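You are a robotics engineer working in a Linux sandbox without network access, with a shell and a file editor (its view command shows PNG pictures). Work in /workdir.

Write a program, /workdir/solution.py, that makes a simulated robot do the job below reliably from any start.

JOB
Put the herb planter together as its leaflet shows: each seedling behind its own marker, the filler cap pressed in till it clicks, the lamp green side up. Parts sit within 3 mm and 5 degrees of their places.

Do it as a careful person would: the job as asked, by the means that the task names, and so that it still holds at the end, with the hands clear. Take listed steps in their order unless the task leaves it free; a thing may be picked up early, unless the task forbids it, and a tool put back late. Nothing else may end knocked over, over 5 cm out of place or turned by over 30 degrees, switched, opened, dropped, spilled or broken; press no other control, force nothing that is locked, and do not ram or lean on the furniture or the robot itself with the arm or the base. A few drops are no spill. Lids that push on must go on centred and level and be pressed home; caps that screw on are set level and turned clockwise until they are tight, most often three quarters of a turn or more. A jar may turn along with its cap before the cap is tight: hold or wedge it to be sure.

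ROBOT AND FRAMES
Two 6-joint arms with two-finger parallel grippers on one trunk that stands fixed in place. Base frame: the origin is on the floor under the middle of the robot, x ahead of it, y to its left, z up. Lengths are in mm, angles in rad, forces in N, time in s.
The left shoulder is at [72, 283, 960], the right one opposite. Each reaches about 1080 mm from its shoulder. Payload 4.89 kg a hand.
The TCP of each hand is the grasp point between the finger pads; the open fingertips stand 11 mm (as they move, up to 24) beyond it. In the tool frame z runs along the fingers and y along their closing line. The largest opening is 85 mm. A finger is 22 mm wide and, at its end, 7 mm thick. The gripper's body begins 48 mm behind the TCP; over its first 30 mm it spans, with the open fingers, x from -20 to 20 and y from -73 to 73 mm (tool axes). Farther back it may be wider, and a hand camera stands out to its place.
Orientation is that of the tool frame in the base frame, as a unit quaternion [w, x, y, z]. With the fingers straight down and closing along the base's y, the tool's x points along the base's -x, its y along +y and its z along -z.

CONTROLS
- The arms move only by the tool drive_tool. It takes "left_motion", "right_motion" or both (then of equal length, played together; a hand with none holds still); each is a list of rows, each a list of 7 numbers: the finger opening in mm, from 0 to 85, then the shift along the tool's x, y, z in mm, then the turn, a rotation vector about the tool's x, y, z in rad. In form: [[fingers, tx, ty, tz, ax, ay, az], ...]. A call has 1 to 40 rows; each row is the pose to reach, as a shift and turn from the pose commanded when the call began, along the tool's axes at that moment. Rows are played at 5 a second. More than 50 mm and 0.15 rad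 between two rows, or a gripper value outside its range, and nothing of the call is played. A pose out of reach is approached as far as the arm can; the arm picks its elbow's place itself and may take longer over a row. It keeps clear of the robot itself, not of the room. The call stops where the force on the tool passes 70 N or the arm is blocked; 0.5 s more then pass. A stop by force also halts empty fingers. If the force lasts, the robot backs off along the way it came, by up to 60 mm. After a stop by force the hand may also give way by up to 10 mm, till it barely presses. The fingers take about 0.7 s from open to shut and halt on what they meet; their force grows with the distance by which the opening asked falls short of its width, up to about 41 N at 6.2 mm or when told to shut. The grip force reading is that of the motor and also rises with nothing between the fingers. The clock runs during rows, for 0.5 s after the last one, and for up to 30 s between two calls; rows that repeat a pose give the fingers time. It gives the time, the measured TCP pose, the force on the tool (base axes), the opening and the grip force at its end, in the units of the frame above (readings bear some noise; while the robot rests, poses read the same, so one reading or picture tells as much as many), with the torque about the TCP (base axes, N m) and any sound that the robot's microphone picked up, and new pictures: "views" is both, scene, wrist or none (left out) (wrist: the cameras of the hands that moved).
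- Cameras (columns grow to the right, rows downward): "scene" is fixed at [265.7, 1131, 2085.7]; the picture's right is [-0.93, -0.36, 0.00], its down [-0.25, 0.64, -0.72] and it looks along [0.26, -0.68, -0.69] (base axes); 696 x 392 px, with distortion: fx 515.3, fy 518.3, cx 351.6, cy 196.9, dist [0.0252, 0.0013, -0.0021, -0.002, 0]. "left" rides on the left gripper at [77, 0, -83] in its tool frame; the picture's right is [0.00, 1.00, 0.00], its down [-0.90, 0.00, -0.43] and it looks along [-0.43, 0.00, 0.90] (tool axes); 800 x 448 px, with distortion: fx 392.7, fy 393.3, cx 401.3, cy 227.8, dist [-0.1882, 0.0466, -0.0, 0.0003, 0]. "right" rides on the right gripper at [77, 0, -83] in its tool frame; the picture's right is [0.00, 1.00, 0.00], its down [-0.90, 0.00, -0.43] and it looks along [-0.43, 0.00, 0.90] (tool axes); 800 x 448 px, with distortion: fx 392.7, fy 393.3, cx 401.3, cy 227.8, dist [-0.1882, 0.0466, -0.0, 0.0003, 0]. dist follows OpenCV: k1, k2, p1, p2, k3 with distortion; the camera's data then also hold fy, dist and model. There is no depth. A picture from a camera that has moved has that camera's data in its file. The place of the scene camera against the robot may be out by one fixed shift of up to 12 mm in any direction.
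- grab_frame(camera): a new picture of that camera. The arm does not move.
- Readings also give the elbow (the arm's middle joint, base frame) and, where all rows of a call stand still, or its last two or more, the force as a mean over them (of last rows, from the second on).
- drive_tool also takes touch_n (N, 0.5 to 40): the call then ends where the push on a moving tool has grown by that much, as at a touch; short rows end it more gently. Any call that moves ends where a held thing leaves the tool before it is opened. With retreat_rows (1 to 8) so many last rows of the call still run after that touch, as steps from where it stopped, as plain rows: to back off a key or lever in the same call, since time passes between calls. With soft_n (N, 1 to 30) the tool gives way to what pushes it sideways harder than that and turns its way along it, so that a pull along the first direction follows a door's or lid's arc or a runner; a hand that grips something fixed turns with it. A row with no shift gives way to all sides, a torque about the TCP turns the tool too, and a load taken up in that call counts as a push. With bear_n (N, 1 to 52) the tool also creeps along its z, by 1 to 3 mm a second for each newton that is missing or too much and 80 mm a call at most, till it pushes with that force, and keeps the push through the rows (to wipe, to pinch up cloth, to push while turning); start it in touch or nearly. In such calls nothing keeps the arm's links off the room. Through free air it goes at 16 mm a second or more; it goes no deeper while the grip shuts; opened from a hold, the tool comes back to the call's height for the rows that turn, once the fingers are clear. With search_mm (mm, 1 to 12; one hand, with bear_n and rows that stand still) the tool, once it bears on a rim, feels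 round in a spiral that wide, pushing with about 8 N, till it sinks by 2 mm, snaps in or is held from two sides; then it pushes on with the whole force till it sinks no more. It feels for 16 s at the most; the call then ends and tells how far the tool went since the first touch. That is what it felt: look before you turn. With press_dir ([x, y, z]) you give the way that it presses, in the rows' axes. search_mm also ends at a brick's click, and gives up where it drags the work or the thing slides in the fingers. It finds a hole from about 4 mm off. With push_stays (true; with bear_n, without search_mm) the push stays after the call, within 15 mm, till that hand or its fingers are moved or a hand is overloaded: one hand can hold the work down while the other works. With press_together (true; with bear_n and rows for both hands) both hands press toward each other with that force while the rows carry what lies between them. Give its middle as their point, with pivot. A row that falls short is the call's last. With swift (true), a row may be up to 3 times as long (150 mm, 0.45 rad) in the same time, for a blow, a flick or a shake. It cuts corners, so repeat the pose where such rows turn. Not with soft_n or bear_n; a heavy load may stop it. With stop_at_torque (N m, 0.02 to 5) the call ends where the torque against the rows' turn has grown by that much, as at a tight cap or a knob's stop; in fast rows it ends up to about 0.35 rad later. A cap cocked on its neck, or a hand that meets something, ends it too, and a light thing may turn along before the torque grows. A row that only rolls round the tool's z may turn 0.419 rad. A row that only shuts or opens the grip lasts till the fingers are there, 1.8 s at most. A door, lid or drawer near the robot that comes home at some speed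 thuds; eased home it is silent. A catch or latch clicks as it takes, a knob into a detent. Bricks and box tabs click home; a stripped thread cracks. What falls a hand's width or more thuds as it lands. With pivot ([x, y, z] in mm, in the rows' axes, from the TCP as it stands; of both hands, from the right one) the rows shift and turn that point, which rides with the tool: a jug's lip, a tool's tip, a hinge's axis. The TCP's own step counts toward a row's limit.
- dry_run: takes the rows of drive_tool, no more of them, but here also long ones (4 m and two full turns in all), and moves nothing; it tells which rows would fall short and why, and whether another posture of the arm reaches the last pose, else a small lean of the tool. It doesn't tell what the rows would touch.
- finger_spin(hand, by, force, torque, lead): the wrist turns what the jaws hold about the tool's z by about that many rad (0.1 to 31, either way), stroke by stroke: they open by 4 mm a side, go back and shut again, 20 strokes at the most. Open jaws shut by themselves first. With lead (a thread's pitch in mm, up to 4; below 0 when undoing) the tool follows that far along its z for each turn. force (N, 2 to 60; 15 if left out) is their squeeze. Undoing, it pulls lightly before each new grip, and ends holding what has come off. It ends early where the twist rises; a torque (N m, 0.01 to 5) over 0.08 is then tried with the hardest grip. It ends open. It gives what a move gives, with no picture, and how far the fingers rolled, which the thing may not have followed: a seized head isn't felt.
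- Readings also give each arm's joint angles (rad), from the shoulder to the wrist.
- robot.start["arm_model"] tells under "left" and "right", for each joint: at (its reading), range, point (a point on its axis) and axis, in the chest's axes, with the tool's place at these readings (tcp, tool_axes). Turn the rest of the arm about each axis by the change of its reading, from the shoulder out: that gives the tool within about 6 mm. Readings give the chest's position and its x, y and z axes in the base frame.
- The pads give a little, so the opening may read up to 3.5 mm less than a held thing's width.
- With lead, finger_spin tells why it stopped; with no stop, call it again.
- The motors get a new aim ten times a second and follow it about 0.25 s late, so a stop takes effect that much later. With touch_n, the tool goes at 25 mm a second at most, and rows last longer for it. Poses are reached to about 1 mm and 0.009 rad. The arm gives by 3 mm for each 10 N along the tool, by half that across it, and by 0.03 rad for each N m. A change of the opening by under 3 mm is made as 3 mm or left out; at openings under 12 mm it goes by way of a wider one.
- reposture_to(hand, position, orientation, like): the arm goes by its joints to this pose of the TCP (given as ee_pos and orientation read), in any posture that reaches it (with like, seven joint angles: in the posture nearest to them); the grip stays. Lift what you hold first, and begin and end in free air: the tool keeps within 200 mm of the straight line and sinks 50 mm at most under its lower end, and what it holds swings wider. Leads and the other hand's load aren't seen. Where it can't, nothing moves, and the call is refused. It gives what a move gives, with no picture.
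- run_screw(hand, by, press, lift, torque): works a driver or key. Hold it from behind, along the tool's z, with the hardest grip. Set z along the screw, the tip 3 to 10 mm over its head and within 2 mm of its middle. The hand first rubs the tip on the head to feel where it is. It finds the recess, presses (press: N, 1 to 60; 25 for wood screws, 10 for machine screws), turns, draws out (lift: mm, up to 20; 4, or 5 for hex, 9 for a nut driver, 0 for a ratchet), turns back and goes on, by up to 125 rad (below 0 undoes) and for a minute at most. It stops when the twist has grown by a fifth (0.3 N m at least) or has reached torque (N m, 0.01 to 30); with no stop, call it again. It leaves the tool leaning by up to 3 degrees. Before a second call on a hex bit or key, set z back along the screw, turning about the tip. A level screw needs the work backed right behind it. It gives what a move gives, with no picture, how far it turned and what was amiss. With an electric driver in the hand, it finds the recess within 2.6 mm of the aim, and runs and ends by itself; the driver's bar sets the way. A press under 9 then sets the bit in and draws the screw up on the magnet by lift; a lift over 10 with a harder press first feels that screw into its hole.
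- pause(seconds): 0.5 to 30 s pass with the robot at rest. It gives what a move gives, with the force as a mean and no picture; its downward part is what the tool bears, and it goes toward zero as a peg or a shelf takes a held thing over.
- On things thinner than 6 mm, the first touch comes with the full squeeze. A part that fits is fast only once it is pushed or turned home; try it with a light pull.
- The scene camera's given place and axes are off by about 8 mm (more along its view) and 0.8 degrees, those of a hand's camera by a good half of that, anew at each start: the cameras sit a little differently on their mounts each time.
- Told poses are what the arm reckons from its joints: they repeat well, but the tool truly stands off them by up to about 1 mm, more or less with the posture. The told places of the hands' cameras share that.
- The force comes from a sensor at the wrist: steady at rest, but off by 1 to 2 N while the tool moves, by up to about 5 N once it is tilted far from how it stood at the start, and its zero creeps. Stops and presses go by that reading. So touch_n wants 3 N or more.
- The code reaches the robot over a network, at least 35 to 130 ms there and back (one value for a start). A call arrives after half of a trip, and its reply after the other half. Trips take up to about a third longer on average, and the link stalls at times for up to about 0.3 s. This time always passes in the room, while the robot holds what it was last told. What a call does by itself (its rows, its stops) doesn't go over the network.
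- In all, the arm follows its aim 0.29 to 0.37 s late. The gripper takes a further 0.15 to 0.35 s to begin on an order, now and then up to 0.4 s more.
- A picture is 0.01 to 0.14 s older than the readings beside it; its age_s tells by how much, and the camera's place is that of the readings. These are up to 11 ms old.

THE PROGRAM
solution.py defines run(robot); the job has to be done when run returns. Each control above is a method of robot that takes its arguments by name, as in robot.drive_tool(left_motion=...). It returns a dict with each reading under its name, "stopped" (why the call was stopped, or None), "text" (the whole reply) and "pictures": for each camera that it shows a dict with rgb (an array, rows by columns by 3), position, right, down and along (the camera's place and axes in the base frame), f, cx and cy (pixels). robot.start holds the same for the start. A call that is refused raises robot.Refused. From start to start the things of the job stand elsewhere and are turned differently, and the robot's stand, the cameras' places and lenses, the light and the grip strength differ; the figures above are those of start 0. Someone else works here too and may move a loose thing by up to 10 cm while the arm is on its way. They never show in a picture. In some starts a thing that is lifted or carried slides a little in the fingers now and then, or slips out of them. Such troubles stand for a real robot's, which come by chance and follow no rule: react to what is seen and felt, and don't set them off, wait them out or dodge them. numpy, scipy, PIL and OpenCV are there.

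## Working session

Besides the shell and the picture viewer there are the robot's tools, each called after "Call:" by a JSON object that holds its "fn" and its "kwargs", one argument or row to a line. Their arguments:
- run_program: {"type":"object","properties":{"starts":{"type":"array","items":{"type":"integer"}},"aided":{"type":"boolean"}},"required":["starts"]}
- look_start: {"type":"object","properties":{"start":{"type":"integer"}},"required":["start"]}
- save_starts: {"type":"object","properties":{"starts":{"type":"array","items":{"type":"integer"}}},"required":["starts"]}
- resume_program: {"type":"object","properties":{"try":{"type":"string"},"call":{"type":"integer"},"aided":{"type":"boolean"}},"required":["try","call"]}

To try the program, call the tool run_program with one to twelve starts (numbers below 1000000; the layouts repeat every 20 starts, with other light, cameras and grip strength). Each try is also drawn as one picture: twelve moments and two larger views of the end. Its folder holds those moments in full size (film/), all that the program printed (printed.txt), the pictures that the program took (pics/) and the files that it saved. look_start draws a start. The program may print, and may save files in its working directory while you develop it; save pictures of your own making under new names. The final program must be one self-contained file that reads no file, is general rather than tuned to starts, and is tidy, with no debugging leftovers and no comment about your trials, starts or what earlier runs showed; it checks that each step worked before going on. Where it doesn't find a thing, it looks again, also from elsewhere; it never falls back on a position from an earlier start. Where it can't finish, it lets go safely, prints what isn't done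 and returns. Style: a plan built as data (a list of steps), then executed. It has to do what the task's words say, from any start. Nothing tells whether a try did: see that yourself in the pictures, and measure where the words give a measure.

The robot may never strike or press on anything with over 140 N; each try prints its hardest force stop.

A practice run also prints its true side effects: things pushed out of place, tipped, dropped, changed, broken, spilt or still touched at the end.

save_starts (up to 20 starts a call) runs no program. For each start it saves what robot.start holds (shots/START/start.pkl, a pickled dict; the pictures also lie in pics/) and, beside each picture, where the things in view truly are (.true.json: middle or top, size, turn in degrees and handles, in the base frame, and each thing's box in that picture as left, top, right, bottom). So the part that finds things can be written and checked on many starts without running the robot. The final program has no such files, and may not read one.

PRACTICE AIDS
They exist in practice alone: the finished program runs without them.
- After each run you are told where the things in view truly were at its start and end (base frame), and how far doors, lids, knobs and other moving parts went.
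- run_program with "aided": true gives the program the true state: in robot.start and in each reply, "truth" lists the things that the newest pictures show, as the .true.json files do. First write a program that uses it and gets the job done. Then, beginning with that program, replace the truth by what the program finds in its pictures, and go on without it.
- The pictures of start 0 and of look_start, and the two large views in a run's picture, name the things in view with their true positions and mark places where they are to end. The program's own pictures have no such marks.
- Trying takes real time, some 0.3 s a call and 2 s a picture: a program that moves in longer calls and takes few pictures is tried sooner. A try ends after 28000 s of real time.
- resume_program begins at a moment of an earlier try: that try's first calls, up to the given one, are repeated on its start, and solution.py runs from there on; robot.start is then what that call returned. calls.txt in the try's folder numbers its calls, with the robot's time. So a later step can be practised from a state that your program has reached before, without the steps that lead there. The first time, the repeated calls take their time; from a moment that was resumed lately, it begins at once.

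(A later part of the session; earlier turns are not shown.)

```bash
cd /workdir; cat src/c_vision.py; cat dev/hooks.py; cat build.sh
```

```text
# ---------------------------------------------------------------- seeing

# Ranges of hue (degrees), saturation and brightness; a colour may have several.
COLOURS = {'blue': [(198, 230, 0.38, 1, 35, 999)], 'purple': [(243, 295, 0.2, 1, 30, 999)],
           'red': [(345, 13, 0.35, 1, 35, 999)], 'yellow': [(37, 64, 0.33, 1, 40, 999)],
           'orange': [(14, 34, 0.55, 1, 60, 999)], 'green': [(90, 142, 0.18, 1, 50, 999)],
           'wood': [(14, 48, 0.2, 0.8, 50, 999)], 'pale': [(0, 360, 0, 0.36, 60, 999)],
           'white': [(0, 360, 0, 0.12, 238, 999)], 'grey': [(0, 360, 0, 0.2, 0, 999)],
           'slate': [(195, 330, 0, 0.26, 0, 165), (0, 360, 0, 0.09, 0, 165), (0, 360, 0, 0.4, 0, 38)]}
WIDE, HIGH, FOCUS = 1020, 580, 393.0
CENTRE = np.array([WIDE / 2, HIGH / 2])
SIGHT = 580.0  # how far off a part can be made out
PLAY = 1.3     # pixels by which pictures from different postures of an arm may disagree


@lru_cache(maxsize=None)
def lens_map(f, fy, cx, cy, dist):
    told = np.array([[f, 0, cx], [0, fy, cy], [0, 0, 1]])
    ideal = np.array([[FOCUS, 0, CENTRE[0]], [0, FOCUS, CENTRE[1]], [0, 0, 1]])
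    return cv2.initUndistortRectifyMap(told, np.array(dist), None, ideal, (WIDE, HIGH), cv2.CV_32FC1)


class View:
    """A hand camera's picture without distortion, and where it was taken."""

    def __init__(self, picture, arm):
        self.arm = arm
        u, v = lens_map(picture['f'], picture['fy'], picture['cx'], picture['cy'], tuple(picture['dist']))
        rgb = np.ascontiguousarray(picture['rgb'])
        self.rgb = cv2.remap(rgb, u, v, cv2.INTER_CUBIC, borderMode=cv2.BORDER_REPLICATE)
        self.smooth = cv2.GaussianBlur(self.rgb.astype(np.float32), (0, 0), 0.7)
        a, _, b = np.linalg.svd(np.column_stack([picture[k] for k in ('right', 'down', 'along')]))
        self.tool = pose(a @ b @ LENS[:3, :3].T, arm.at[:3, 3])
        self.opening = arm.width
        self.load = [Thing(arm.load.kind, self.tool @ arm.hold)] if arm.load else []
        self.free = ((u > 3) & (u < rgb.shape[1] - 4) & (v > 3) & (v < rgb.shape[0] - 4)).astype(np.uint8)
        self.free[[0, -1]] = self.free[:, [0, -1]] = 0
        self.cache = {}

    @property
    def eye(self):
        return self.tool @ LENS @ self.arm.mount

    def in_tool_frame(self):
        """The same picture, with places told from the tool."""
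        view = copy(self)
        view.tool, view.load = np.eye(4), []
        return view

    def project(self, points):
        local = carry(inverse(self.eye), points)
        return CENTRE + FOCUS * local[..., :2] / np.maximum(local[..., 2:], 1)

    def shows(self, points, things=()):
        """Which points lie in the picture, hidden neither by the fingers, their load nor things."""
        seen = lookup(self.free, self.project(points)) > 0
        eye, tool = self.eye[:3, 3], inverse(self.tool)
        start, end = carry(tool, eye), carry(tool, points)
        for low, high in finger_boxes(self.opening):
            with np.errstate(divide='ignore', invalid='ignore'):
                a, b = (np.subtract(low, 0.7) - start) / (end - start), (np.add(high, 0.7) - start) / (end - start)
            seen &= np.minimum(a, b).max(axis=-1) > np.minimum(np.maximum(a, b).min(axis=-1), 1)
        for group, stride in ((things, 2.5), (self.load, 6)):
            sight = points[:, None] + unit(eye - points)[:, None] * stride * np.arange(1, 44)[:, None]
            for thing in group:
                near = thing.distance(sight[:, 21]) < 22 * stride
                seen[near] &= thing.distance(sight[near], opaque=True).min(axis=1, initial=0) > -0.8
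        return seen

    def beside_fingers(self):
        if 'beside' not in self.cache:
            mask = self.free.copy()
            for box in finger_boxes(self.opening):
                corners = self.project(carry(self.tool, box_points(*box, 200)))
                cv2.fillConvexPoly(mask, cv2.convexHull(np.clip(corners, -4000, 4000).astype(np.int32)), 0)
            self.cache['beside'] = mask
        return self.cache['beside']

    def coloured(self, name):
        if 'hsv' not in self.cache:
            balanced = cv2.GaussianBlur(self.smooth * self.arm.balance, (0, 0), 0.8)
            self.cache['hsv'] = cv2.split(cv2.cvtColor(balanced.astype(np.float32), cv2.COLOR_RGB2HSV))
        if name not in self.cache:
            hue, saturation, value = self.cache['hsv']
            self.cache[name] = np.any([((hue - first) % 360 <= ((last - first) % 360 or 360))
                                       & (saturation >= dull) & (saturation <= vivid)
                                       & (value >= dark) & (value <= bright)
                                       for first, last, dull, vivid, dark, bright in COLOURS[name]], axis=0)
        return self.cache[name]

    def telling(self, name):
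        """The pixels that speak for or against a colour; those washed out by glare do not."""
        if ('telling', name) not in self.cache:
            glare = cv2.blur(self.coloured('white').astype(np.float32), (31, 31)) > 0.15
            self.cache['telling', name] = self.coloured(name) | ~(glare & self.coloured('grey'))
        return self.cache['telling', name]

    def covers(self, points):
        """Whether any of the points lies in the picture, near enough to make out a part."""
        near = np.linalg.norm(points - self.eye[:3, 3], axis=1) < SIGHT
        return (near & (lookup(self.free, self.project(points)) > 0)).any()

    def grain(self, coarse):
        """The edges' directions as doubled angles, spread over some pixels."""
        if coarse not in self.cache:
            light = np.log(cv2.GaussianBlur(self.smooth, (0, 0), 0.6 * coarse) + 25)
            gx, gy = cv2.Sobel(light, -1, 1, 0) / 8, cv2.Sobel(light, -1, 0, 1) / 8
            field = np.mean((gx + 1j * gy) ** 2, axis=2)
            field = field / (abs(field) + (0.03 / coarse) ** 2) * self.beside_fingers()
            spread = [cv2.GaussianBlur(part.astype(np.float32), (0, 0), 1.2 * coarse)
                      for part in (field.real, field.imag)]
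            self.cache[coarse] = (spread[0] + 1j * spread[1]).astype(np.complex64)
        return self.cache[coarse]


def lookup(image, pixels):
    u = np.clip(pixels[..., 0] + 0.5, 0, WIDE - 1).astype(np.int32)
    v = np.clip(pixels[..., 1] + 0.5, 0, HIGH - 1).astype(np.int32)
    return image.ravel()[v * WIDE + u]


def placed_edges(view, shape, at):
    points, along, out, weight, fall = shape.edges(carry(inverse(at), view.eye[:3, 3]))
    return carry(at, points), along @ at[:3, :3].T, out @ at[:3, :3].T, weight, fall


def colour_share(view, shape, at, shifts, things=None):
    """For each shift of a pose: how many of its patches have their colour, and how many show."""
    right, shown = np.zeros(len(shifts)), np.zeros(len(shifts))
    for name, points, normals in shape.patches:
        points = carry(at, points)
        points = points[dot(unit(view.eye[:3, 3] - points), normals @ at[:3, :3].T) > 0.15]
        if things is not None:
            points = points[view.shows(points, things)]
        pixels = view.project(points + shifts[:, None])
        free = lookup(view.telling(name), pixels) * (lookup(view.beside_fingers(), pixels) if things is None else 1)
        right += (lookup(view.coloured(name), pixels) * free).sum(axis=1)
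        shown += free.sum(axis=1)
    return right, shown


def likeness(views, shape, at, shifts, step):
    """A rough score for each shift of a pose, good to about step mm."""
    right, shown = np.sum([colour_share(view, shape, at, shifts) for view in views], axis=0)
    colours = (right + 0.2) / (shown + 1) if shape.patches else np.ones(len(shifts))
    worth = colours > 0.4
    total, count = np.zeros(worth.sum()), np.zeros(worth.sum())
    for view in views if worth.any() else ():
        points, along, _, weight, _ = placed_edges(view, shape, at)
        some = slice(None, None, 1 + len(points) // 90)
        points, along, weight = points[some], along[some], weight[some]
        way = (view.project(points + along) - view.project(points)) @ [1, 1j]
        normal = -np.conj(way ** 2) / (abs(way) ** 2 + 1e-9)
        coarse = int(np.clip(round(step * FOCUS / apart(view.eye, at) / 3.5), 1, 4))
        pixels = view.project(points + shifts[worth, None])
        total += (lookup(view.grain(coarse), pixels) * normal).real @ weight
        count += (lookup(view.beside_fingers(), pixels) + 0.5 / len(views)) @ weight
    scores = np.zeros(len(shifts))
    scores[worth] = total / (count + 1e-6) * np.sqrt(colours[worth])
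    return scores


def find_edges(view, shape, at, things, span):
    """Looks across each model edge for the picture's edge, up to span pixels away."""
    found = placed_edges(view, shape, at)
    seen = view.shows(found[0], things)
    points, along, out, weight, fall = (column[seen] for column in found)
    pixels = view.project(points)
    way = unit(view.project(points + 0.3 * along) - pixels)
    normal = way[:, ::-1] * [-1, 1]
    normal *= np.where(dot(normal, view.project(points + 0.3 * out) - pixels) < 0, -1, 1)[:, None]
    if not len(points):
        return points, normal, pixels, weight, weight
    across = np.arange(-span - 1.5, span + 1.6, 0.5)
    lines = pixels[:, None] + normal[:, None] * across[:, None]
    profile = sum(cv2.remap(view.smooth, (lines + k * way[:, None]).astype(np.float32), None, cv2.INTER_CUBIC,
                            borderMode=cv2.BORDER_REPLICATE) for k in (-1.5, 0, 1.5)) / 3
    slope, across = profile[:, 2:] - profile[:, :-2], across[2:-2]
    steep = np.sqrt(np.mean(slope ** 2, axis=2)) * (fall[:, None] * slope.sum(axis=2) <= 0)
    before, here, after = steep[:, :-2], steep[:, 1:-1], steep[:, 2:]
    peaks = np.sqrt(here) * (here >= before) * (here > after) * np.exp(-0.5 * (across / span) ** 2)
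    best = np.arange(len(points)), peaks.argmax(axis=1)
    a, b, c = before[best], here[best], after[best]
    offset = across[best[1]] + np.clip(0.25 * (a - c) / np.minimum(a - 2 * b + c, -1e-6), -0.25, 0.25)
    clear = (peaks[best] > 0) * np.clip((b - 1.5) / (2 + 0.05 * profile.mean(axis=(1, 2))), 0, 1)
    return points, normal, pixels + normal * offset[:, None], weight, clear


Fit = namedtuple('Fit', 'at edges colours count mount')


def fit(views, kind, guess, freedom, things=(), reach=3.0, frame=None, calibrate=False):
    """Moves a pose till the model's edges lie on the pictures' edges.

    freedom holds the likely errors (three turns, three shifts) about the axes of frame.
    With calibrate the camera's seat on the hand is fitted as well. The result tells the
    share of the edges in view that were met, that of the colours, and how much was in view.
    """
    frame = pose(at=guess[:3, 3]) if frame is None else frame
    arm, mount = views[0].arm, views[0].arm.mount
    scale = np.r_[np.radians(freedom[:3]), freedom[3:], np.array([0.01] * 3 + [5] * 3) * calibrate]
    shape, state, at = SHAPES[kind], np.zeros(12), guess
    for share in (1, 0.7, 0.45, 0.25, 0.1, 0):
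        spans = [max(2.0, share * reach * FOCUS / apart(view.eye, at)) for view in views]
        found = [find_edges(view, shape, at, [Thing(kind, at), *things], span) for view, span in zip(views, spans)]
        local = [carry(inverse(at), edges[0]) for edges in found]
        for _ in range(4):
            normal_matrix, gradient, misses = np.eye(12), state.copy(), []
            for view, span, points, (_, normal, target, weight, clear) in zip(views, spans, local, found):
                points, eye = carry(at, points), view.eye
                seen = carry(inverse(eye), points)
                miss = dot(view.project(points) - target, normal)
                pull = np.c_[normal, -dot(normal, seen[:, :2]) / seen[:, 2]] * FOCUS / seen[:, 2:]
                base_pull = pull @ eye[:3, :3].T
                rows = np.c_[np.cross(points - frame[:3, 3], base_pull) @ frame[:3, :3],
                             base_pull @ frame[:3, :3], -np.cross(seen, pull), -pull] * scale
                trust = weight * clear / (1 + (miss / (0.25 * span)) ** 2) / (0.4 * span) ** 2
                normal_matrix += rows.T @ (rows * trust[:, None])
                gradient += rows.T @ (trust * miss)
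                if len(views) > 2:
                    rows = normal * trust[:, None]
                    miss -= normal @ np.clip(np.linalg.solve(rows.T @ normal + np.eye(2), rows.T @ miss), -PLAY, PLAY)
                misses.append(miss * min(1.0, apart(eye, at) / 200))
            state -= np.linalg.solve(normal_matrix, gradient)
            move = state * scale
            at = frame @ shift(*move[3:6]) @ twist(move[:3]) @ inverse(frame) @ guess
            if calibrate:
                arm.mount = mount @ shift(*move[9:]) @ twist(move[6:9])
    weight, clear = (np.concatenate([edges[k] for edges in found]) for k in (3, 4))
    met = (abs(np.concatenate(misses)) < 0.9) * np.minimum(2 * clear, 1)
    right, shown = np.sum([colour_share(view, shape, at, np.zeros((1, 3)), list(things)) for view in views],
                          axis=0)[:, 0]
    fitted, arm.mount = arm.mount, mount
    if shape.rounded:
        at = pose((swing(guess[:3, 2], at[:3, 2]) @ guess)[:3, :3], at[:3, 3])
    return Fit(at, weight @ met / (weight.sum() + 3), (right + 0.7) / (shown + 1), weight.sum(), fitted)


def search(views, shape, stances, low, high, step, most=8):
    """The likeliest poses of a shape, each one of the stances moved within a rectangle."""
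    tile = step * 20
    hits = []
    for x, y in product(np.arange(low[0], high[0], tile), np.arange(low[1], high[1], tile)):
        grid = np.meshgrid(np.arange(x, min(x + tile, high[0]), step),
                           np.arange(y, min(y + tile, high[1]), step), [0])
        places = np.stack(grid, -1).reshape(-1, 3)
        middle = places.mean(axis=0)
        near = [view for view in views if view.covers(carry(shift(*middle) @ stances[0], shape.skin))]
        if shape.patches:
            name, points, _ = shape.patches[0]
            spread = (places[::3, None] + carry(stances[0], points[::2])).reshape(-1, 3)
            if not any(lookup(view.coloured(name) & (view.free > 0), view.project(spread)).mean() > 0.004
                       for view in near):
                continue
        for stance in stances if near else ():
            scores = likeness(near, shape, shift(*middle) @ stance, places - middle, step)
            hits.append((scores.max(), shift(*places[scores.argmax()]) @ stance))
    best = []
    for score, at in sorted(hits, key=lambda hit: -hit[0]):
        if score < 0.1 or len(best) == most:
            break
        if all(apart(at, other) > 14 or turned(at, other) > 40 for other in best):
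            best.append(at)
    return best

# ======== dev hooks
import pickle, time, base64, builtins, traceback
np.set_printoptions(precision=2, suppress=True, linewidth=200)
_trace = open(globals().get('TRACE', 'trace.txt'), 'w'); _t0 = time.process_time()
_SAVE = not globals().get('MOCK')
_views = []; _state = {'calls': 0, 't': 0}
def trace(*a):
    builtins.print('%6.1f %4.0f' % (time.process_time() - _t0, _state['t']), *a, file=_trace); _trace.flush()
def print(*a):
    trace('PRINT', *a); builtins.print(*a)
_vi = View.__init__
def _view_init(self, picture, arm):
    _vi(self, picture, arm); self.n = len(_views); _views.append(1)
    if _SAVE:
        picture = dict(picture); picture['rgb'] = cv2.imencode('.png', np.ascontiguousarray(picture['rgb']))[1]
        rec = dict(picture=picture, side=arm.side, at=arm.at, width=arm.width, mount=arm.mount, balance=arm.balance, truth=_state.get('last'),
                   things=[(t.kind, t.at) for t in _state['bench'].things], load=(arm.load.kind, arm.hold) if arm.load else None)
        pickle.dump(rec, open('view%03d.pkl' % self.n, 'wb'))
    trace('view', self.n, arm.side, arm.at[:3, 3], 'call', _state['calls'])
View.__init__ = _view_init
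_fit = fit; _fits = []
def fit(views, kind, guess, freedom, things=(), reach=3.0, frame=None, calibrate=False):
    f = _fit(views, kind, guess, freedom, things, reach, frame, calibrate)
    _fits.append(dict(views=[v.n for v in views], kind=kind, guess=guess, freedom=freedom, things=[(t.kind, t.at) for t in things], reach=reach, frame=frame, at=f.at, mount=views[0].arm.mount))
    if (good(f) or not _state.get('searching')) and freedom not in [s[2] for s in SLIDES]:
        trace('  fit#%d' % (len(_fits) - 1), kind, [v.n for v in views], f.at[:3, 3], 'd', f.at[:3, 3] - guess[:3, 3], np.degrees(rotvec(f.at @ inverse(guess))), 'e%.2f c%.2f n%d' % (f.edges, f.colours, f.count), 'HAND' * (freedom == IN_HAND))
    return f
class _Stop(Exception): pass
class _Spy:
    def __init__(self, robot): self._r = robot; self.start = robot.start; self.Refused = robot.Refused
    def __getattr__(self, name):
        f = getattr(self._r, name)
        def call(**kw):
            key = 'left_motion' if 'left_motion' in kw else 'right_motion'
            dropping = name == 'drive_tool' and _state.get('drop') is not None and len(kw[key]) > 8
            if dropping:
                k = max(1, int(_state.pop('drop') * len(kw[key]))); kw[key] = [list(r) for r in kw[key][:k + 3]]
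                for r in kw[key][k:]: r[0] = _state['wide']
            if _state['t'] - _state.setdefault('t0', self.start.get('time_s', 0)) > globals().get('LIMIT', 1e9): raise _Stop
            o = f(**kw)
            if dropping:
                o['stopped'] = 'stopped: the held thing left the tool (dev)'; trace('DROPPED at', o[key[:-6] + 'ee_pos'])
            _state['calls'] += 1; _state['t'] = o.get('time_s', _state['t'])
            if 'truth' in o: _state['last'] = o['truth']
            extra = {k: v for k, v in o.items() if not k.startswith(('left_', 'right_', 'chest', 'stopped in')) and k not in ('pictures', 'truth', 'text', 'time_s') and 'joints allow' not in k and v is not None}
            opts = {k: v for k, v in kw.items() if 'motion' not in k and k not in ('views', 'press_dir')}
            side = 'left' if 'left_motion' in kw else 'right'
            if name == 'drive_tool' and (extra or opts or np.allclose(np.array(kw[side + '_motion'])[:, 1:], 0, atol=1e-6)):
                trace('  call', _state['calls'], side, opts, o[side + '_ee_pos'], 'F', o[side + '_contact_force'], 'w', kw[side + '_motion'][0][0], o[side + '_grip_width'], o[side + '_finger_force'],
                      {k: 'TOUCH' if touched(str(v)) else str(v)[:260] for k, v in extra.items()} or '')
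            return o
        return call
_run = run
def run(robot):
    try:
        _run(_Spy(robot))
    except _Stop:
        print('dev stop')
    except Exception:
        trace(traceback.format_exc()); raise
    finally:
        trace('end')
        if _SAVE: pickle.dump(_fits, open('fits.pkl', 'wb'))
def _wrap(cls, name, before=None, after=None):
    old = getattr(cls, name)
    def new(self, *a, **k):
        if before: before(self, *a, **k)
        out = old(self, *a, **k)
        if after: after(out, self, *a, **k)
        return out
    setattr(cls, name, new)
def _off(out, self, poses, *a, **k):
    last = poses[-1]
    if not out and 'bear_n' not in k and (apart(last, self.at) > 2 or turned(last, self.at) > 0.9):
        trace('  OFF call', _state['calls'], self.side, 'aim', last[:3, 3], 'off', self.at[:3, 3] - last[:3, 3], np.degrees(rotvec(self.at @ inverse(last))))
_wrap(Arm, 'drive', after=_off)
_wrap(Bench, 'sightings', lambda *a: _state.update(searching=True), lambda out, self, thing, views, region, effort: (_state.update(searching=False), effort > 1 and trace('  searched', thing.kind, effort, len(out))))
_wrap(Bench, 'calibrate', after=lambda out, self, arm, kind: trace('CAL', arm.side, self.all(kind)[0].at[:3, 3], 'mount', arm.mount[:3, 3], np.degrees(rotvec(arm.mount))))
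_wrap(Bench, 'lose', lambda self, thing: trace('LOSE', thing.kind, thing.at[:3, 3]))
_wrap(Job, 'hunt', lambda self, thing: trace('HUNT', thing.kind, thing.at[:3, 3]), lambda out, self, thing: trace('HUNTED', thing.kind, thing.at[:3, 3], thing.at[:3, 2], [t.kind for t in self.missing]))
def _slid(out, self, arm, views):
    if arm.gripped is not _state['gripped']:
        m = arm.gripped @ inverse(_state['gripped']); trace('  SLIDE', arm.load.kind, carry(m, (0, 0, 12)) - (0, 0, 12), np.degrees(rotvec(m)))
_wrap(Hands, 'look_at_load', lambda self, arm, views: _state.update(gripped=arm.gripped), _slid)
_wrap(Hands, 'put_back', lambda self, arm: trace('PUTBACK', arm.load.kind))
_wrap(Hands, 'detour', after=lambda out, self, thing, *a: trace('DETOUR', thing.kind, out[0].cost, out[1] and (out[1].at[:3, 3], out[1].at[:3, 2])))
_wrap(Hands, 'fetch', lambda self, thing, way, rise: trace('FETCH', thing.kind, thing.at[:3, 3], way.arm.side, 'cost %.1f' % way.cost, way.grip[:4], 'tilt %.0f' % angle(way.tool[:3, 2], -thing.at[:3, 2]), 'slack %.0f roll %.0f' % way.arm.posture(way.tool)[:2]))
_wrap(Hands, 'lower', after=lambda out, self, arm, goal, berth, early: trace('LOWERED', arm.load.kind, 'left %.1f early %.1f' % (out, early), 'side', (arm.at - goal)[:2, 3], 'tool', goal[:3, 2], 'roll %.0f' % arm.posture(goal).roll))
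def _dump(job):
    arms = [dict(mount=a.mount, balance=a.balance, calibrated=a.calibrated, opening=a.opening, aim=a.aim, sounds=a.sounds) for a in job.arms]
    every = job.things + job.missing
    things = [({k: v for k, v in vars(t).items() if k != 'shape'}, t in job.things) for t in every]
    done = {s.title: every.index(t) if t else None for s, t in job.done.items()}
    pickle.dump(dict(arms=arms, things=things, table=job.table, region=job.region, done=done), open('state%03d.pkl' % _state['calls'], 'wb'))
def _step(self, step):
    if _SAVE and not any(a.load or a.grip for a in self.arms): _dump(self)
    trace('STATE', _state['calls'], step.title)
    if globals().get('STOP', '#') in step.title: raise _Stop
_wrap(Job, 'carry_out', _step)
def _arm_drop(self, arm, step):
    if 'rng' not in _state:
        _state['rng'] = np.random.default_rng(int(abs(arm.robot.start['left_ee_pos'][0]) * 10) + globals().get('SEED', 0)); _state['seen'] = set()
        _state['drops'] = {**globals().get('DROPS', {}), **{str(_state['rng'].choice(group)): 'any' for group in globals().get('PICK', [])}}; trace('DROPS', _state['drops'])
    drops = _state['drops']
    if step in _state['seen']: return
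    _state['seen'].add(step)
    spec = next((v for k, v in drops.items() if k in step.title), None)
    if spec is not None:
        _state['drop'], _state['wide'] = _state['rng'].uniform(0.05, 0.95) if spec == 'any' else spec, min(85.0, arm.width + 12.0)
_wrap(Job, 'line_up', _arm_drop)
_NAMES = {'planter trough': 'trough', 'water-level float': 'float', 'planter deck': 'deck', 'net cup': 'cup', 'lamp post': 'post', 'grow lamp': 'lamp', 'filler cap': 'cap'}
def _truth(out, self, thing):
    for t in _state.get('last') or []:
        if _NAMES.get(t['name'], t['name']) == thing.kind: trace('  TRUTH', thing.kind, t['centre'], 'tilt', t.get('tilt'), 'yaw', t.get('yaw'), 'mine', thing.middle, '%.0f' % angle(thing.at[:3, 2], Z))
_wrap(Job, 'hunt', after=_truth)
def _init(out, self, *a):
    _state['bench'] = self
    if 'RESUME' not in globals(): return
    _state['calls'], blob = RESUME
    d = pickle.loads(base64.b64decode(blob)); self.table = d['table']; self.region = d.get('region', WORKSPACE)
    for arm, v in zip(self.arms, d['arms']): vars(arm).update(v)
    every, self.missing = [], []
    for v, known in d['things']:
        t = Thing(v['kind']); vars(t).update(v); every.append(t); (self.things if known else self.missing).append(t)
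    self.done = {s: None if d['done'][s.title] is None else every[d['done'][s.title]] for s in PLAN if s.title in d['done']}
_wrap(Job, '__init__', after=_init)
#!/bin/bash
# [X="python lines"] build.sh [RUN CALL]  dev build, optionally resuming from a saved state
cd /workdir; cat src/*.py dev/hooks.py > solution.py
if [ -n "$1" ]; then echo "RESUME = ($2, '$(base64 -w0 runs/$1/state$(printf %03d $2).pkl)')" >> solution.py; fi
echo "$X" >> solution.py
python -c "import ast;ast.parse(open('solution.py').read())"
```

```bash
cd /workdir; ls runs | tail -12; ls runs/041_start201 | head -30; sed -n 55,80p runs/041_start201/calls.txt | cut -c1-170; ls runs/041_start201/pics | head -60
```

```text
035_start201
036_start201
037_start202
038_start202
039_start202
040_start201
041_start102
041_start104
041_start113
041_start119
041_start201
041_start216
calls.txt
film
film.png
fits.pkl
pics
printed.txt
solution.py
state000.pkl
state030.pkl
state047.pkl
state065.pkl
state081.pkl
state094.pkl
state107.pkl
state123.pkl
state127.pkl
state130.pkl
state133.pkl
trace.txt
view000.pkl
view001.pkl
view002.pkl
view003.pkl
view004.pkl
view005.pkl
view006.pkl
view007.pkl
view008.pkl
view009.pkl
view010.pkl
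55 270.4 s drive_tool
56 271.7 s drive_tool
57 273.2 s drive_tool
58 274.3 s drive_tool
59 275.4 s drive_tool
60 276.5 s drive_tool
61 278.9 s drive_tool
62 281.0 s drive_tool
63 283.2 s drive_tool
64 285.3 s drive_tool
65 286.8 s drive_tool
66 291.9 s drive_tool
67 297.3 s drive_tool
68 298.5 s drive_tool
69 302.0 s drive_tool
70 303.1 s drive_tool
71 304.3 s drive_tool
72 306.4 s drive_tool
73 307.9 s drive_tool
74 309.5 s drive_tool
75 311.0 s drive_tool
76 311.1 s grab_frame
77 313.9 s drive_tool
78 315.4 s drive_tool
79 320.4 s drive_tool
80 326.2 s drive_tool
000_left.json
000_left.png
000_right.json
000_right.png
000_scene.json
000_scene.png
003_right.json
003_right.png
005_right.json
005_right.png
006_right.json
006_right.png
008_right.json
008_right.png
010_right.json
010_right.png
012_right.json
012_right.png
017_left.json
017_left.png
018_left.json
018_left.png
020_left.json
020_left.png
021_left.json
021_left.png
023_left.json
023_left.png
025_left.json
025_left.png
029_right.json
029_right.png
030_right.json
030_right.png
032_right.json
032_right.png
033_right.json
033_right.png
035_right.json
035_right.png
036_right.json
036_right.png
039_left.json
039_left.png
040_left.json
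040_left.png
041_left.json
041_left.png
043_left.json
043_left.png
044_left.json
044_left.png
046_left.json
046_left.png
049_right.json
049_right.png
053_right.json
053_right.png
055_right.json
055_right.png
```

View /workdir/runs/041_start201/pics/008_right.png

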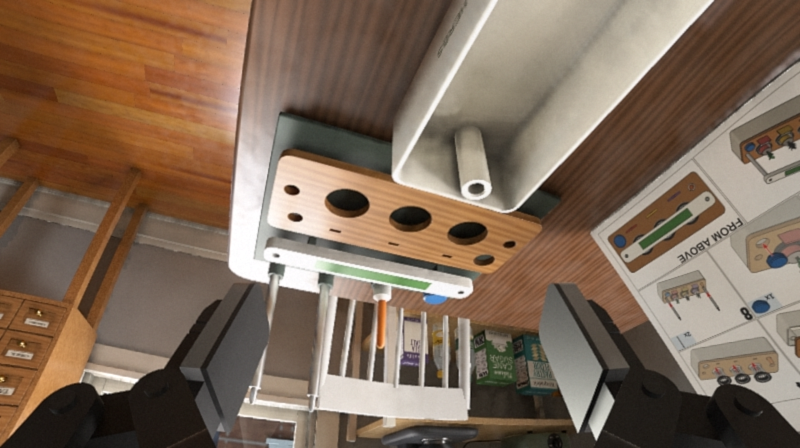

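```bash
cd /workdir; grep -n -i "deck" runs/041_start201/trace.txt | grep -v "fit#" | cut -c1-220 | head -40; grep -h "SLIDE\|left the" runs/0{22,29,41}_*/trace.txt | cut -c1-170 | head -70
```

```text
124: 135.5  287 STATE 65 deck onto the trough
125: 135.5  287 FETCH deck [ 790.67 -205.26  781.4 ] right cost 8.5 ((0, -34.4, -4), 0, 51, 4.5) tilt 0 slack 173 roll -4
138: 136.1  310 PRINT deck onto the trough: the right arm was stopped in row 6 (right hand): the held thing left the tool; the commanded pose is now the measured one
142: 136.7  311 PRINT deck onto the trough: the deck has left the right hand
145: 136.8  315 HUNT deck [ 791.15 -203.12  920.9 ]
151: 137.3  332 LOSE deck [ 791.15 -203.12  920.9 ]
155: 139.3  332 HUNTED deck [ 791.49 -178.7   781.34] [-0. -0.  1.] []
156: 139.3  332   TRUTH deck [791.0, -178.0, 772.0] tilt 0 yaw 0.0 mine [ 791.5  -178.69  773.34] 0
157: 139.3  332 STATE 81 deck onto the trough
158: 139.4  332 FETCH deck [ 791.49 -178.7   781.34] right cost 8.5 ((0, -34.4, -4), 0, 51, 4.5) tilt 0 slack 165 roll -6
168: 139.7  350 PRINT deck onto the trough: the right arm was stopped in row 4 (right hand): the held thing left the tool; the commanded pose is now the measured one
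172: 140.3  352 PRINT deck onto the trough: the deck has left the right hand
175: 140.3  356 HUNT deck [ 790.77 -178.2   836.81]
181: 140.9  373 LOSE deck [ 790.77 -178.2   836.81]
184: 142.9  373 HUNTED deck [ 792.8  -179.46  781.21] [-0. -0.  1.] []
185: 142.9  373   TRUTH deck [792.0, -179.0, 772.0] tilt 0 yaw 0.0 mine [ 792.82 -179.45  773.21] 0
186: 142.9  373 STATE 94 deck onto the trough
187: 143.0  373 FETCH deck [ 792.8  -179.46  781.21] right cost 8.5 ((0, -34.4, -4), 0, 51, 4.5) tilt 0 slack 164 roll -6
197: 143.3  391 PRINT deck onto the trough: the right arm was stopped in row 4 (right hand): the held thing left the tool; the commanded pose is now the measured one
201: 143.9  393 PRINT deck onto the trough: the deck has left the right hand
204: 143.9  397 HUNT deck [ 792.1  -179.    836.77]
210: 144.5  414 LOSE deck [ 792.1  -179.    836.77]
213: 146.5  414 HUNTED deck [ 793.35 -179.67  781.24] [-0. -0.  1.] []
214: 146.5  414   TRUTH deck [793.0, -179.0, 772.0] tilt 0 yaw 0.0 mine [ 793.35 -179.67  773.24] 0
215: 146.5  414 STATE 107 deck onto the trough
216: 146.6  414 FETCH deck [ 793.35 -179.67  781.24] right cost 8.5 ((0, -34.4, -4), 0, 51, 4.5) tilt 0 slack 163 roll -6
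230: 147.2  440 PRINT deck onto the trough: the right arm was stopped in row 6 (right hand): the held thing left the tool; the commanded pose is now the measured one
234: 147.7  442 PRINT deck onto the trough: the deck has left the right hand
237: 147.7  446 HUNT deck [813.    24.96 921.45]
242: 148.3  471 LOSE deck [813.    24.96 921.45]
246: 150.1  471 HUNTED deck [910.43 -29.21 770.19] [0.02 0.03 1.  ] []
247: 150.1  471   TRUTH deck [911.0, -29.0, 763.0] tilt 2 yaw -90.0 mine [910.29 -29.44 762.2 ] 2
248: 150.1  471 STATE 123 deck onto the trough
249: 150.3  471 DETOUR deck inf None
250: 150.3  471 PRINT deck onto the trough: there is no way to grip the deck
251: 150.3  471 HUNT deck [910.43 -29.21 770.19]
256: 150.9  497 HUNTED deck [911.25 -28.95 772.55] [0.01 0.03 1.  ] []
257: 150.9  497   TRUTH deck [911.0, -29.0, 763.0] tilt 2 yaw -90.0 mine [911.14 -29.17 764.55] 2
258: 150.9  497 STATE 127 deck onto the trough
259: 151.1  497 DETOUR deck inf None
  47.8  197   call 45 right {} [758.3, -21.2, 918.3] F [0.1, -0.1, 0.5] w 0.0 38.1 1.4 {'stopped': 'stopped in row 23 (right hand): the held thing left the tool; the comm
  47.8  197 PRINT deck onto the trough: the right arm was stopped in row 23 (right hand): the held thing left the tool; the commanded pose is now the measured one
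  50.3  201 PRINT deck onto the trough: the deck has left the right hand
 157.9  940   SLIDE dill marker [-2.79 -0.83  8.59] [0.45 0.46 0.08]
  57.5  422   call 143 left {} [749.3, 255.3, 834.3] F [0.2, -0.2, -0.1] w 30.0 30.8 2.3 {'stopped': 'stopped in row 4 (left hand): the held thing left the tool; the comm
  61.6  464   call 163 left {} [824.8, 255.4, 832.8] F [0.3, -0.3, -0.4] w 30.0 30.4 0.1 {'stopped': 'stopped in row 4 (left hand): the held thing left the tool; the comm
  51.0  352   SLIDE sage seedling [-1.52  0.26  2.13] [ 0.2  -0.48  0.  ]
  56.1  428   call 150 left {} [817.5, 263.7, 834.5] F [0.4, -0.1, 2.4] w 30.0 25.2 15.2 {'stopped': 'stopped in row 4 (left hand): the held thing left the tool; the comm
  64.1  372 PRINT net cup for the sage: the cup has left the left hand
  68.0  416 PRINT net cup for the sage: the cup has left the left hand
1885.2 2444   SLIDE cup [-6.47  0.27  4.38] [-0.07  1.07 -0.1 ]
5694.0 7305   SLIDE cup [-2.95  0.27  3.45] [-0.07 -1.19 -0.13]
  51.2  359   call 120 left {} [676.4, 254.5, 834.2] F [0.0, 0.6, 0.7] w 31.5 32.4 1.5 {'stopped': 'stopped in row 4 (left hand): the held thing left the tool; the comman
  55.7  422   call 144 left {} [751.1, 254.5, 834.6] F [0.7, 0.5, 0.3] w 31.5 34.0 4.8 {'stopped': 'stopped in row 4 (left hand): the held thing left the tool; the comman
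  55.7  425   call 145 left {} [751.1, 254.6, 834.0] F [0.4, 0.5, -0.1] w 31.5 32.4 0.8 {'stopped': 'stopped in row 4 (left hand): the held thing left the tool; the comma
  66.6  608   SLIDE mint marker [-1.31 -0.2   2.13] [ 0.13 -0.63  0.08]
  52.5  254   SLIDE deck [-0.31 -1.2   3.94] [ 0.47 -0.17  0.17]
  35.2  188   call 47 right {} [864.6, -69.6, 933.1] F [-0.1, 0.7, 0.4] w 0.0 63.3 0.0 {'stopped': 'stopped: the held thing left the tool (dev)'}
  35.2  188 PRINT deck onto the trough: the right arm was stopped: the held thing left the tool (dev)
  35.8  190 PRINT deck onto the trough: the deck has left the right hand
  67.2  200   call 38 right {} [800.7, -234.2, 951.9] F [-0.9, -0.4, -0.7] w 0.0 23.5 0.0 {'stopped': 'stopped: the held thing left the tool (dev)'}
  67.2  200 PRINT float into its tube: the right arm was stopped: the held thing left the tool (dev)
  67.7  203 PRINT float into its tube: the float has left the right hand
  73.4  262   SLIDE float [ 1.57  0.05 -5.39] [ 0.02 -2.16 -0.04]
 117.3  670   call 202 left {} [757.8, 104.5, 1019.7] F [-0.4, 0.7, -0.4] w 31.9 44.1 0.1 {'stopped': 'stopped: the held thing left the tool (dev)', 'heard': 'thud'}
 117.3  670 PRINT dill seedling: the left arm was stopped: the held thing left the tool (dev)
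 117.7  672 PRINT dill seedling: the dill seedling has left the left hand
 137.7 1076   call 361 right {} [693.2, -385.4, 1110.9] F [0.2, -0.8, -0.4] w 0.0 25.6 0.0 {'stopped': 'stopped: the held thing left the tool (dev)', 'heard': 'thud'}
 137.7 1076 PRINT left post: the right arm was stopped: the held thing left the tool (dev)
 138.2 1078 PRINT left post: the post has left the right hand
  46.4  268   call 81 left {} [703.0, 268.6, 957.4] F [0.2, -0.5, -0.2] w 48.5 64.0 0.0 {'stopped': 'stopped: the held thing left the tool (dev)', 'heard': 'thud'}
  46.4  268 PRINT net cup for the dill: the left arm was stopped: the held thing left the tool (dev)
  46.8  270 PRINT net cup for the dill: the cup has left the left hand
  34.4  189   call 46 right {} [798.6, -217.5, 934.4] F [-0.3, 0.1, -0.2] w 0.0 63.2 0.1 {'stopped': 'stopped: the held thing left the tool (dev)'}
  34.4  189 PRINT deck onto the trough: the right arm was stopped: the held thing left the tool (dev)
  35.0  191 PRINT deck onto the trough: the deck has left the right hand
  61.5  472   call 158 left {} [742.6, 258.8, 989.9] F [0.8, 0.0, 0.3] w 32.0 43.7 0.1 {'stopped': 'stopped: the held thing left the tool (dev)'}
  61.5  472 PRINT dill seedling: the left arm was stopped: the held thing left the tool (dev)
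  61.9  474 PRINT dill seedling: the dill seedling has left the left hand
  88.7  941   call 348 right {} [705.1, -284.8, 1041.1] F [-0.1, 0.1, 0.0] w 0.0 26.5 0.0 {'stopped': 'stopped: the held thing left the tool (dev)', 'heard': 'thud'}
  88.7  941 PRINT right post: the right arm was stopped: the held thing left the tool (dev)
  89.1  943 PRINT right post: the post has left the right hand
  52.9  187   call 38 right {} [755.7, 168.1, 938.0] F [-1.1, 0.7, 1.0] w 0.0 24.3 0.0 {'stopped': 'stopped: the held thing left the tool (dev)'}
  52.9  187 PRINT float into its tube: the right arm was stopped: the held thing left the tool (dev)
  53.4  189 PRINT float into its tube: the float has left the right hand
 136.1  310   call 74 right {} [790.8, -238.1, 933.8] F [-0.9, 0.6, 1.0] w 0.0 35.5 1.4 {'stopped': 'stopped in row 6 (right hand): the held thing left the tool; the comm
 136.1  310 PRINT deck onto the trough: the right arm was stopped in row 6 (right hand): the held thing left the tool; the commanded pose is now the measured one
 136.7  311 PRINT deck onto the trough: the deck has left the right hand
 139.7  350   call 87 right {} [790.9, -212.7, 850.5] F [-0.7, -0.2, 0.6] w 0.0 40.3 0.1 {'stopped': 'stopped in row 4 (right hand): the held thing left the tool; the com
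 139.7  350 PRINT deck onto the trough: the right arm was stopped in row 4 (right hand): the held thing left the tool; the commanded pose is now the measured one
 140.3  352 PRINT deck onto the trough: the deck has left the right hand
 143.3  391   call 100 right {} [792.1, -213.4, 849.6] F [-0.4, -0.5, 0.4] w 0.0 28.0 2.4 {'stopped': 'stopped in row 4 (right hand): the held thing left the tool; the co
 143.3  391 PRINT deck onto the trough: the right arm was stopped in row 4 (right hand): the held thing left the tool; the commanded pose is now the measured one
 143.9  393 PRINT deck onto the trough: the deck has left the right hand
 147.2  440   call 115 right {} [777.9, 24.7, 934.6] F [-0.6, -0.4, 0.5] w 0.0 27.2 1.6 {'stopped': 'stopped in row 6 (right hand): the held thing left the tool; the comm
 147.2  440 PRINT deck onto the trough: the right arm was stopped in row 6 (right hand): the held thing left the tool; the commanded pose is now the measured one
 147.7  442 PRINT deck onto the trough: the deck has left the right hand
  59.1  238   SLIDE deck [-0.52 -0.99  4.66] [ 0.56 -0.16  0.07]
  59.9  247   call 62 right {} [756.4, 50.1, 923.7] F [0.3, -0.6, 0.0] w 0.0 33.1 1.9 {'stopped': 'stopped in row 9 (right hand): the held thing left the tool; the comman
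  59.9  247 PRINT deck onto the trough: the right arm was stopped in row 9 (right hand): the held thing left the tool; the commanded pose is now the measured one
  60.4  249 PRINT deck onto the trough: the deck has left the right hand
  89.4  332   call 79 left {} [755.0, 48.8, 918.2] F [0.1, -0.5, 0.2] w 0.0 36.1 1.9 {'stopped': 'stopped in row 7 (left hand): the held thing left the tool; the commande
  89.4  332 PRINT deck onto the trough: the left arm was stopped in row 7 (left hand): the held thing left the tool; the commanded pose is now the measured one
  89.9  333 PRINT deck onto the trough: the deck has left the left hand
 127.4  493   call 129 left {} [803.0, 49.2, 927.8] F [-0.4, 0.2, 0.3] w 48.5 63.8 0.0 {'stopped': 'stopped: the held thing left the tool (dev)', 'heard': 'thud'}
 127.4  493 PRINT net cup for the dill: the left arm was stopped: the held thing left the tool (dev)
 127.8  495 PRINT net cup for the dill: the cup has left the left hand
 151.2  677   call 187 left {} [799.8, 53.2, 1020.5] F [0.1, 0.1, 0.5] w 31.9 43.7 0.1 {'stopped': 'stopped: the held thing left the tool (dev)', 'heard': 'thud, thud'}
 151.2  677 PRINT dill seedling: the left arm was stopped: the held thing left the tool (dev)
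 151.6  679 PRINT dill seedling: the dill seedling has left the left hand
```

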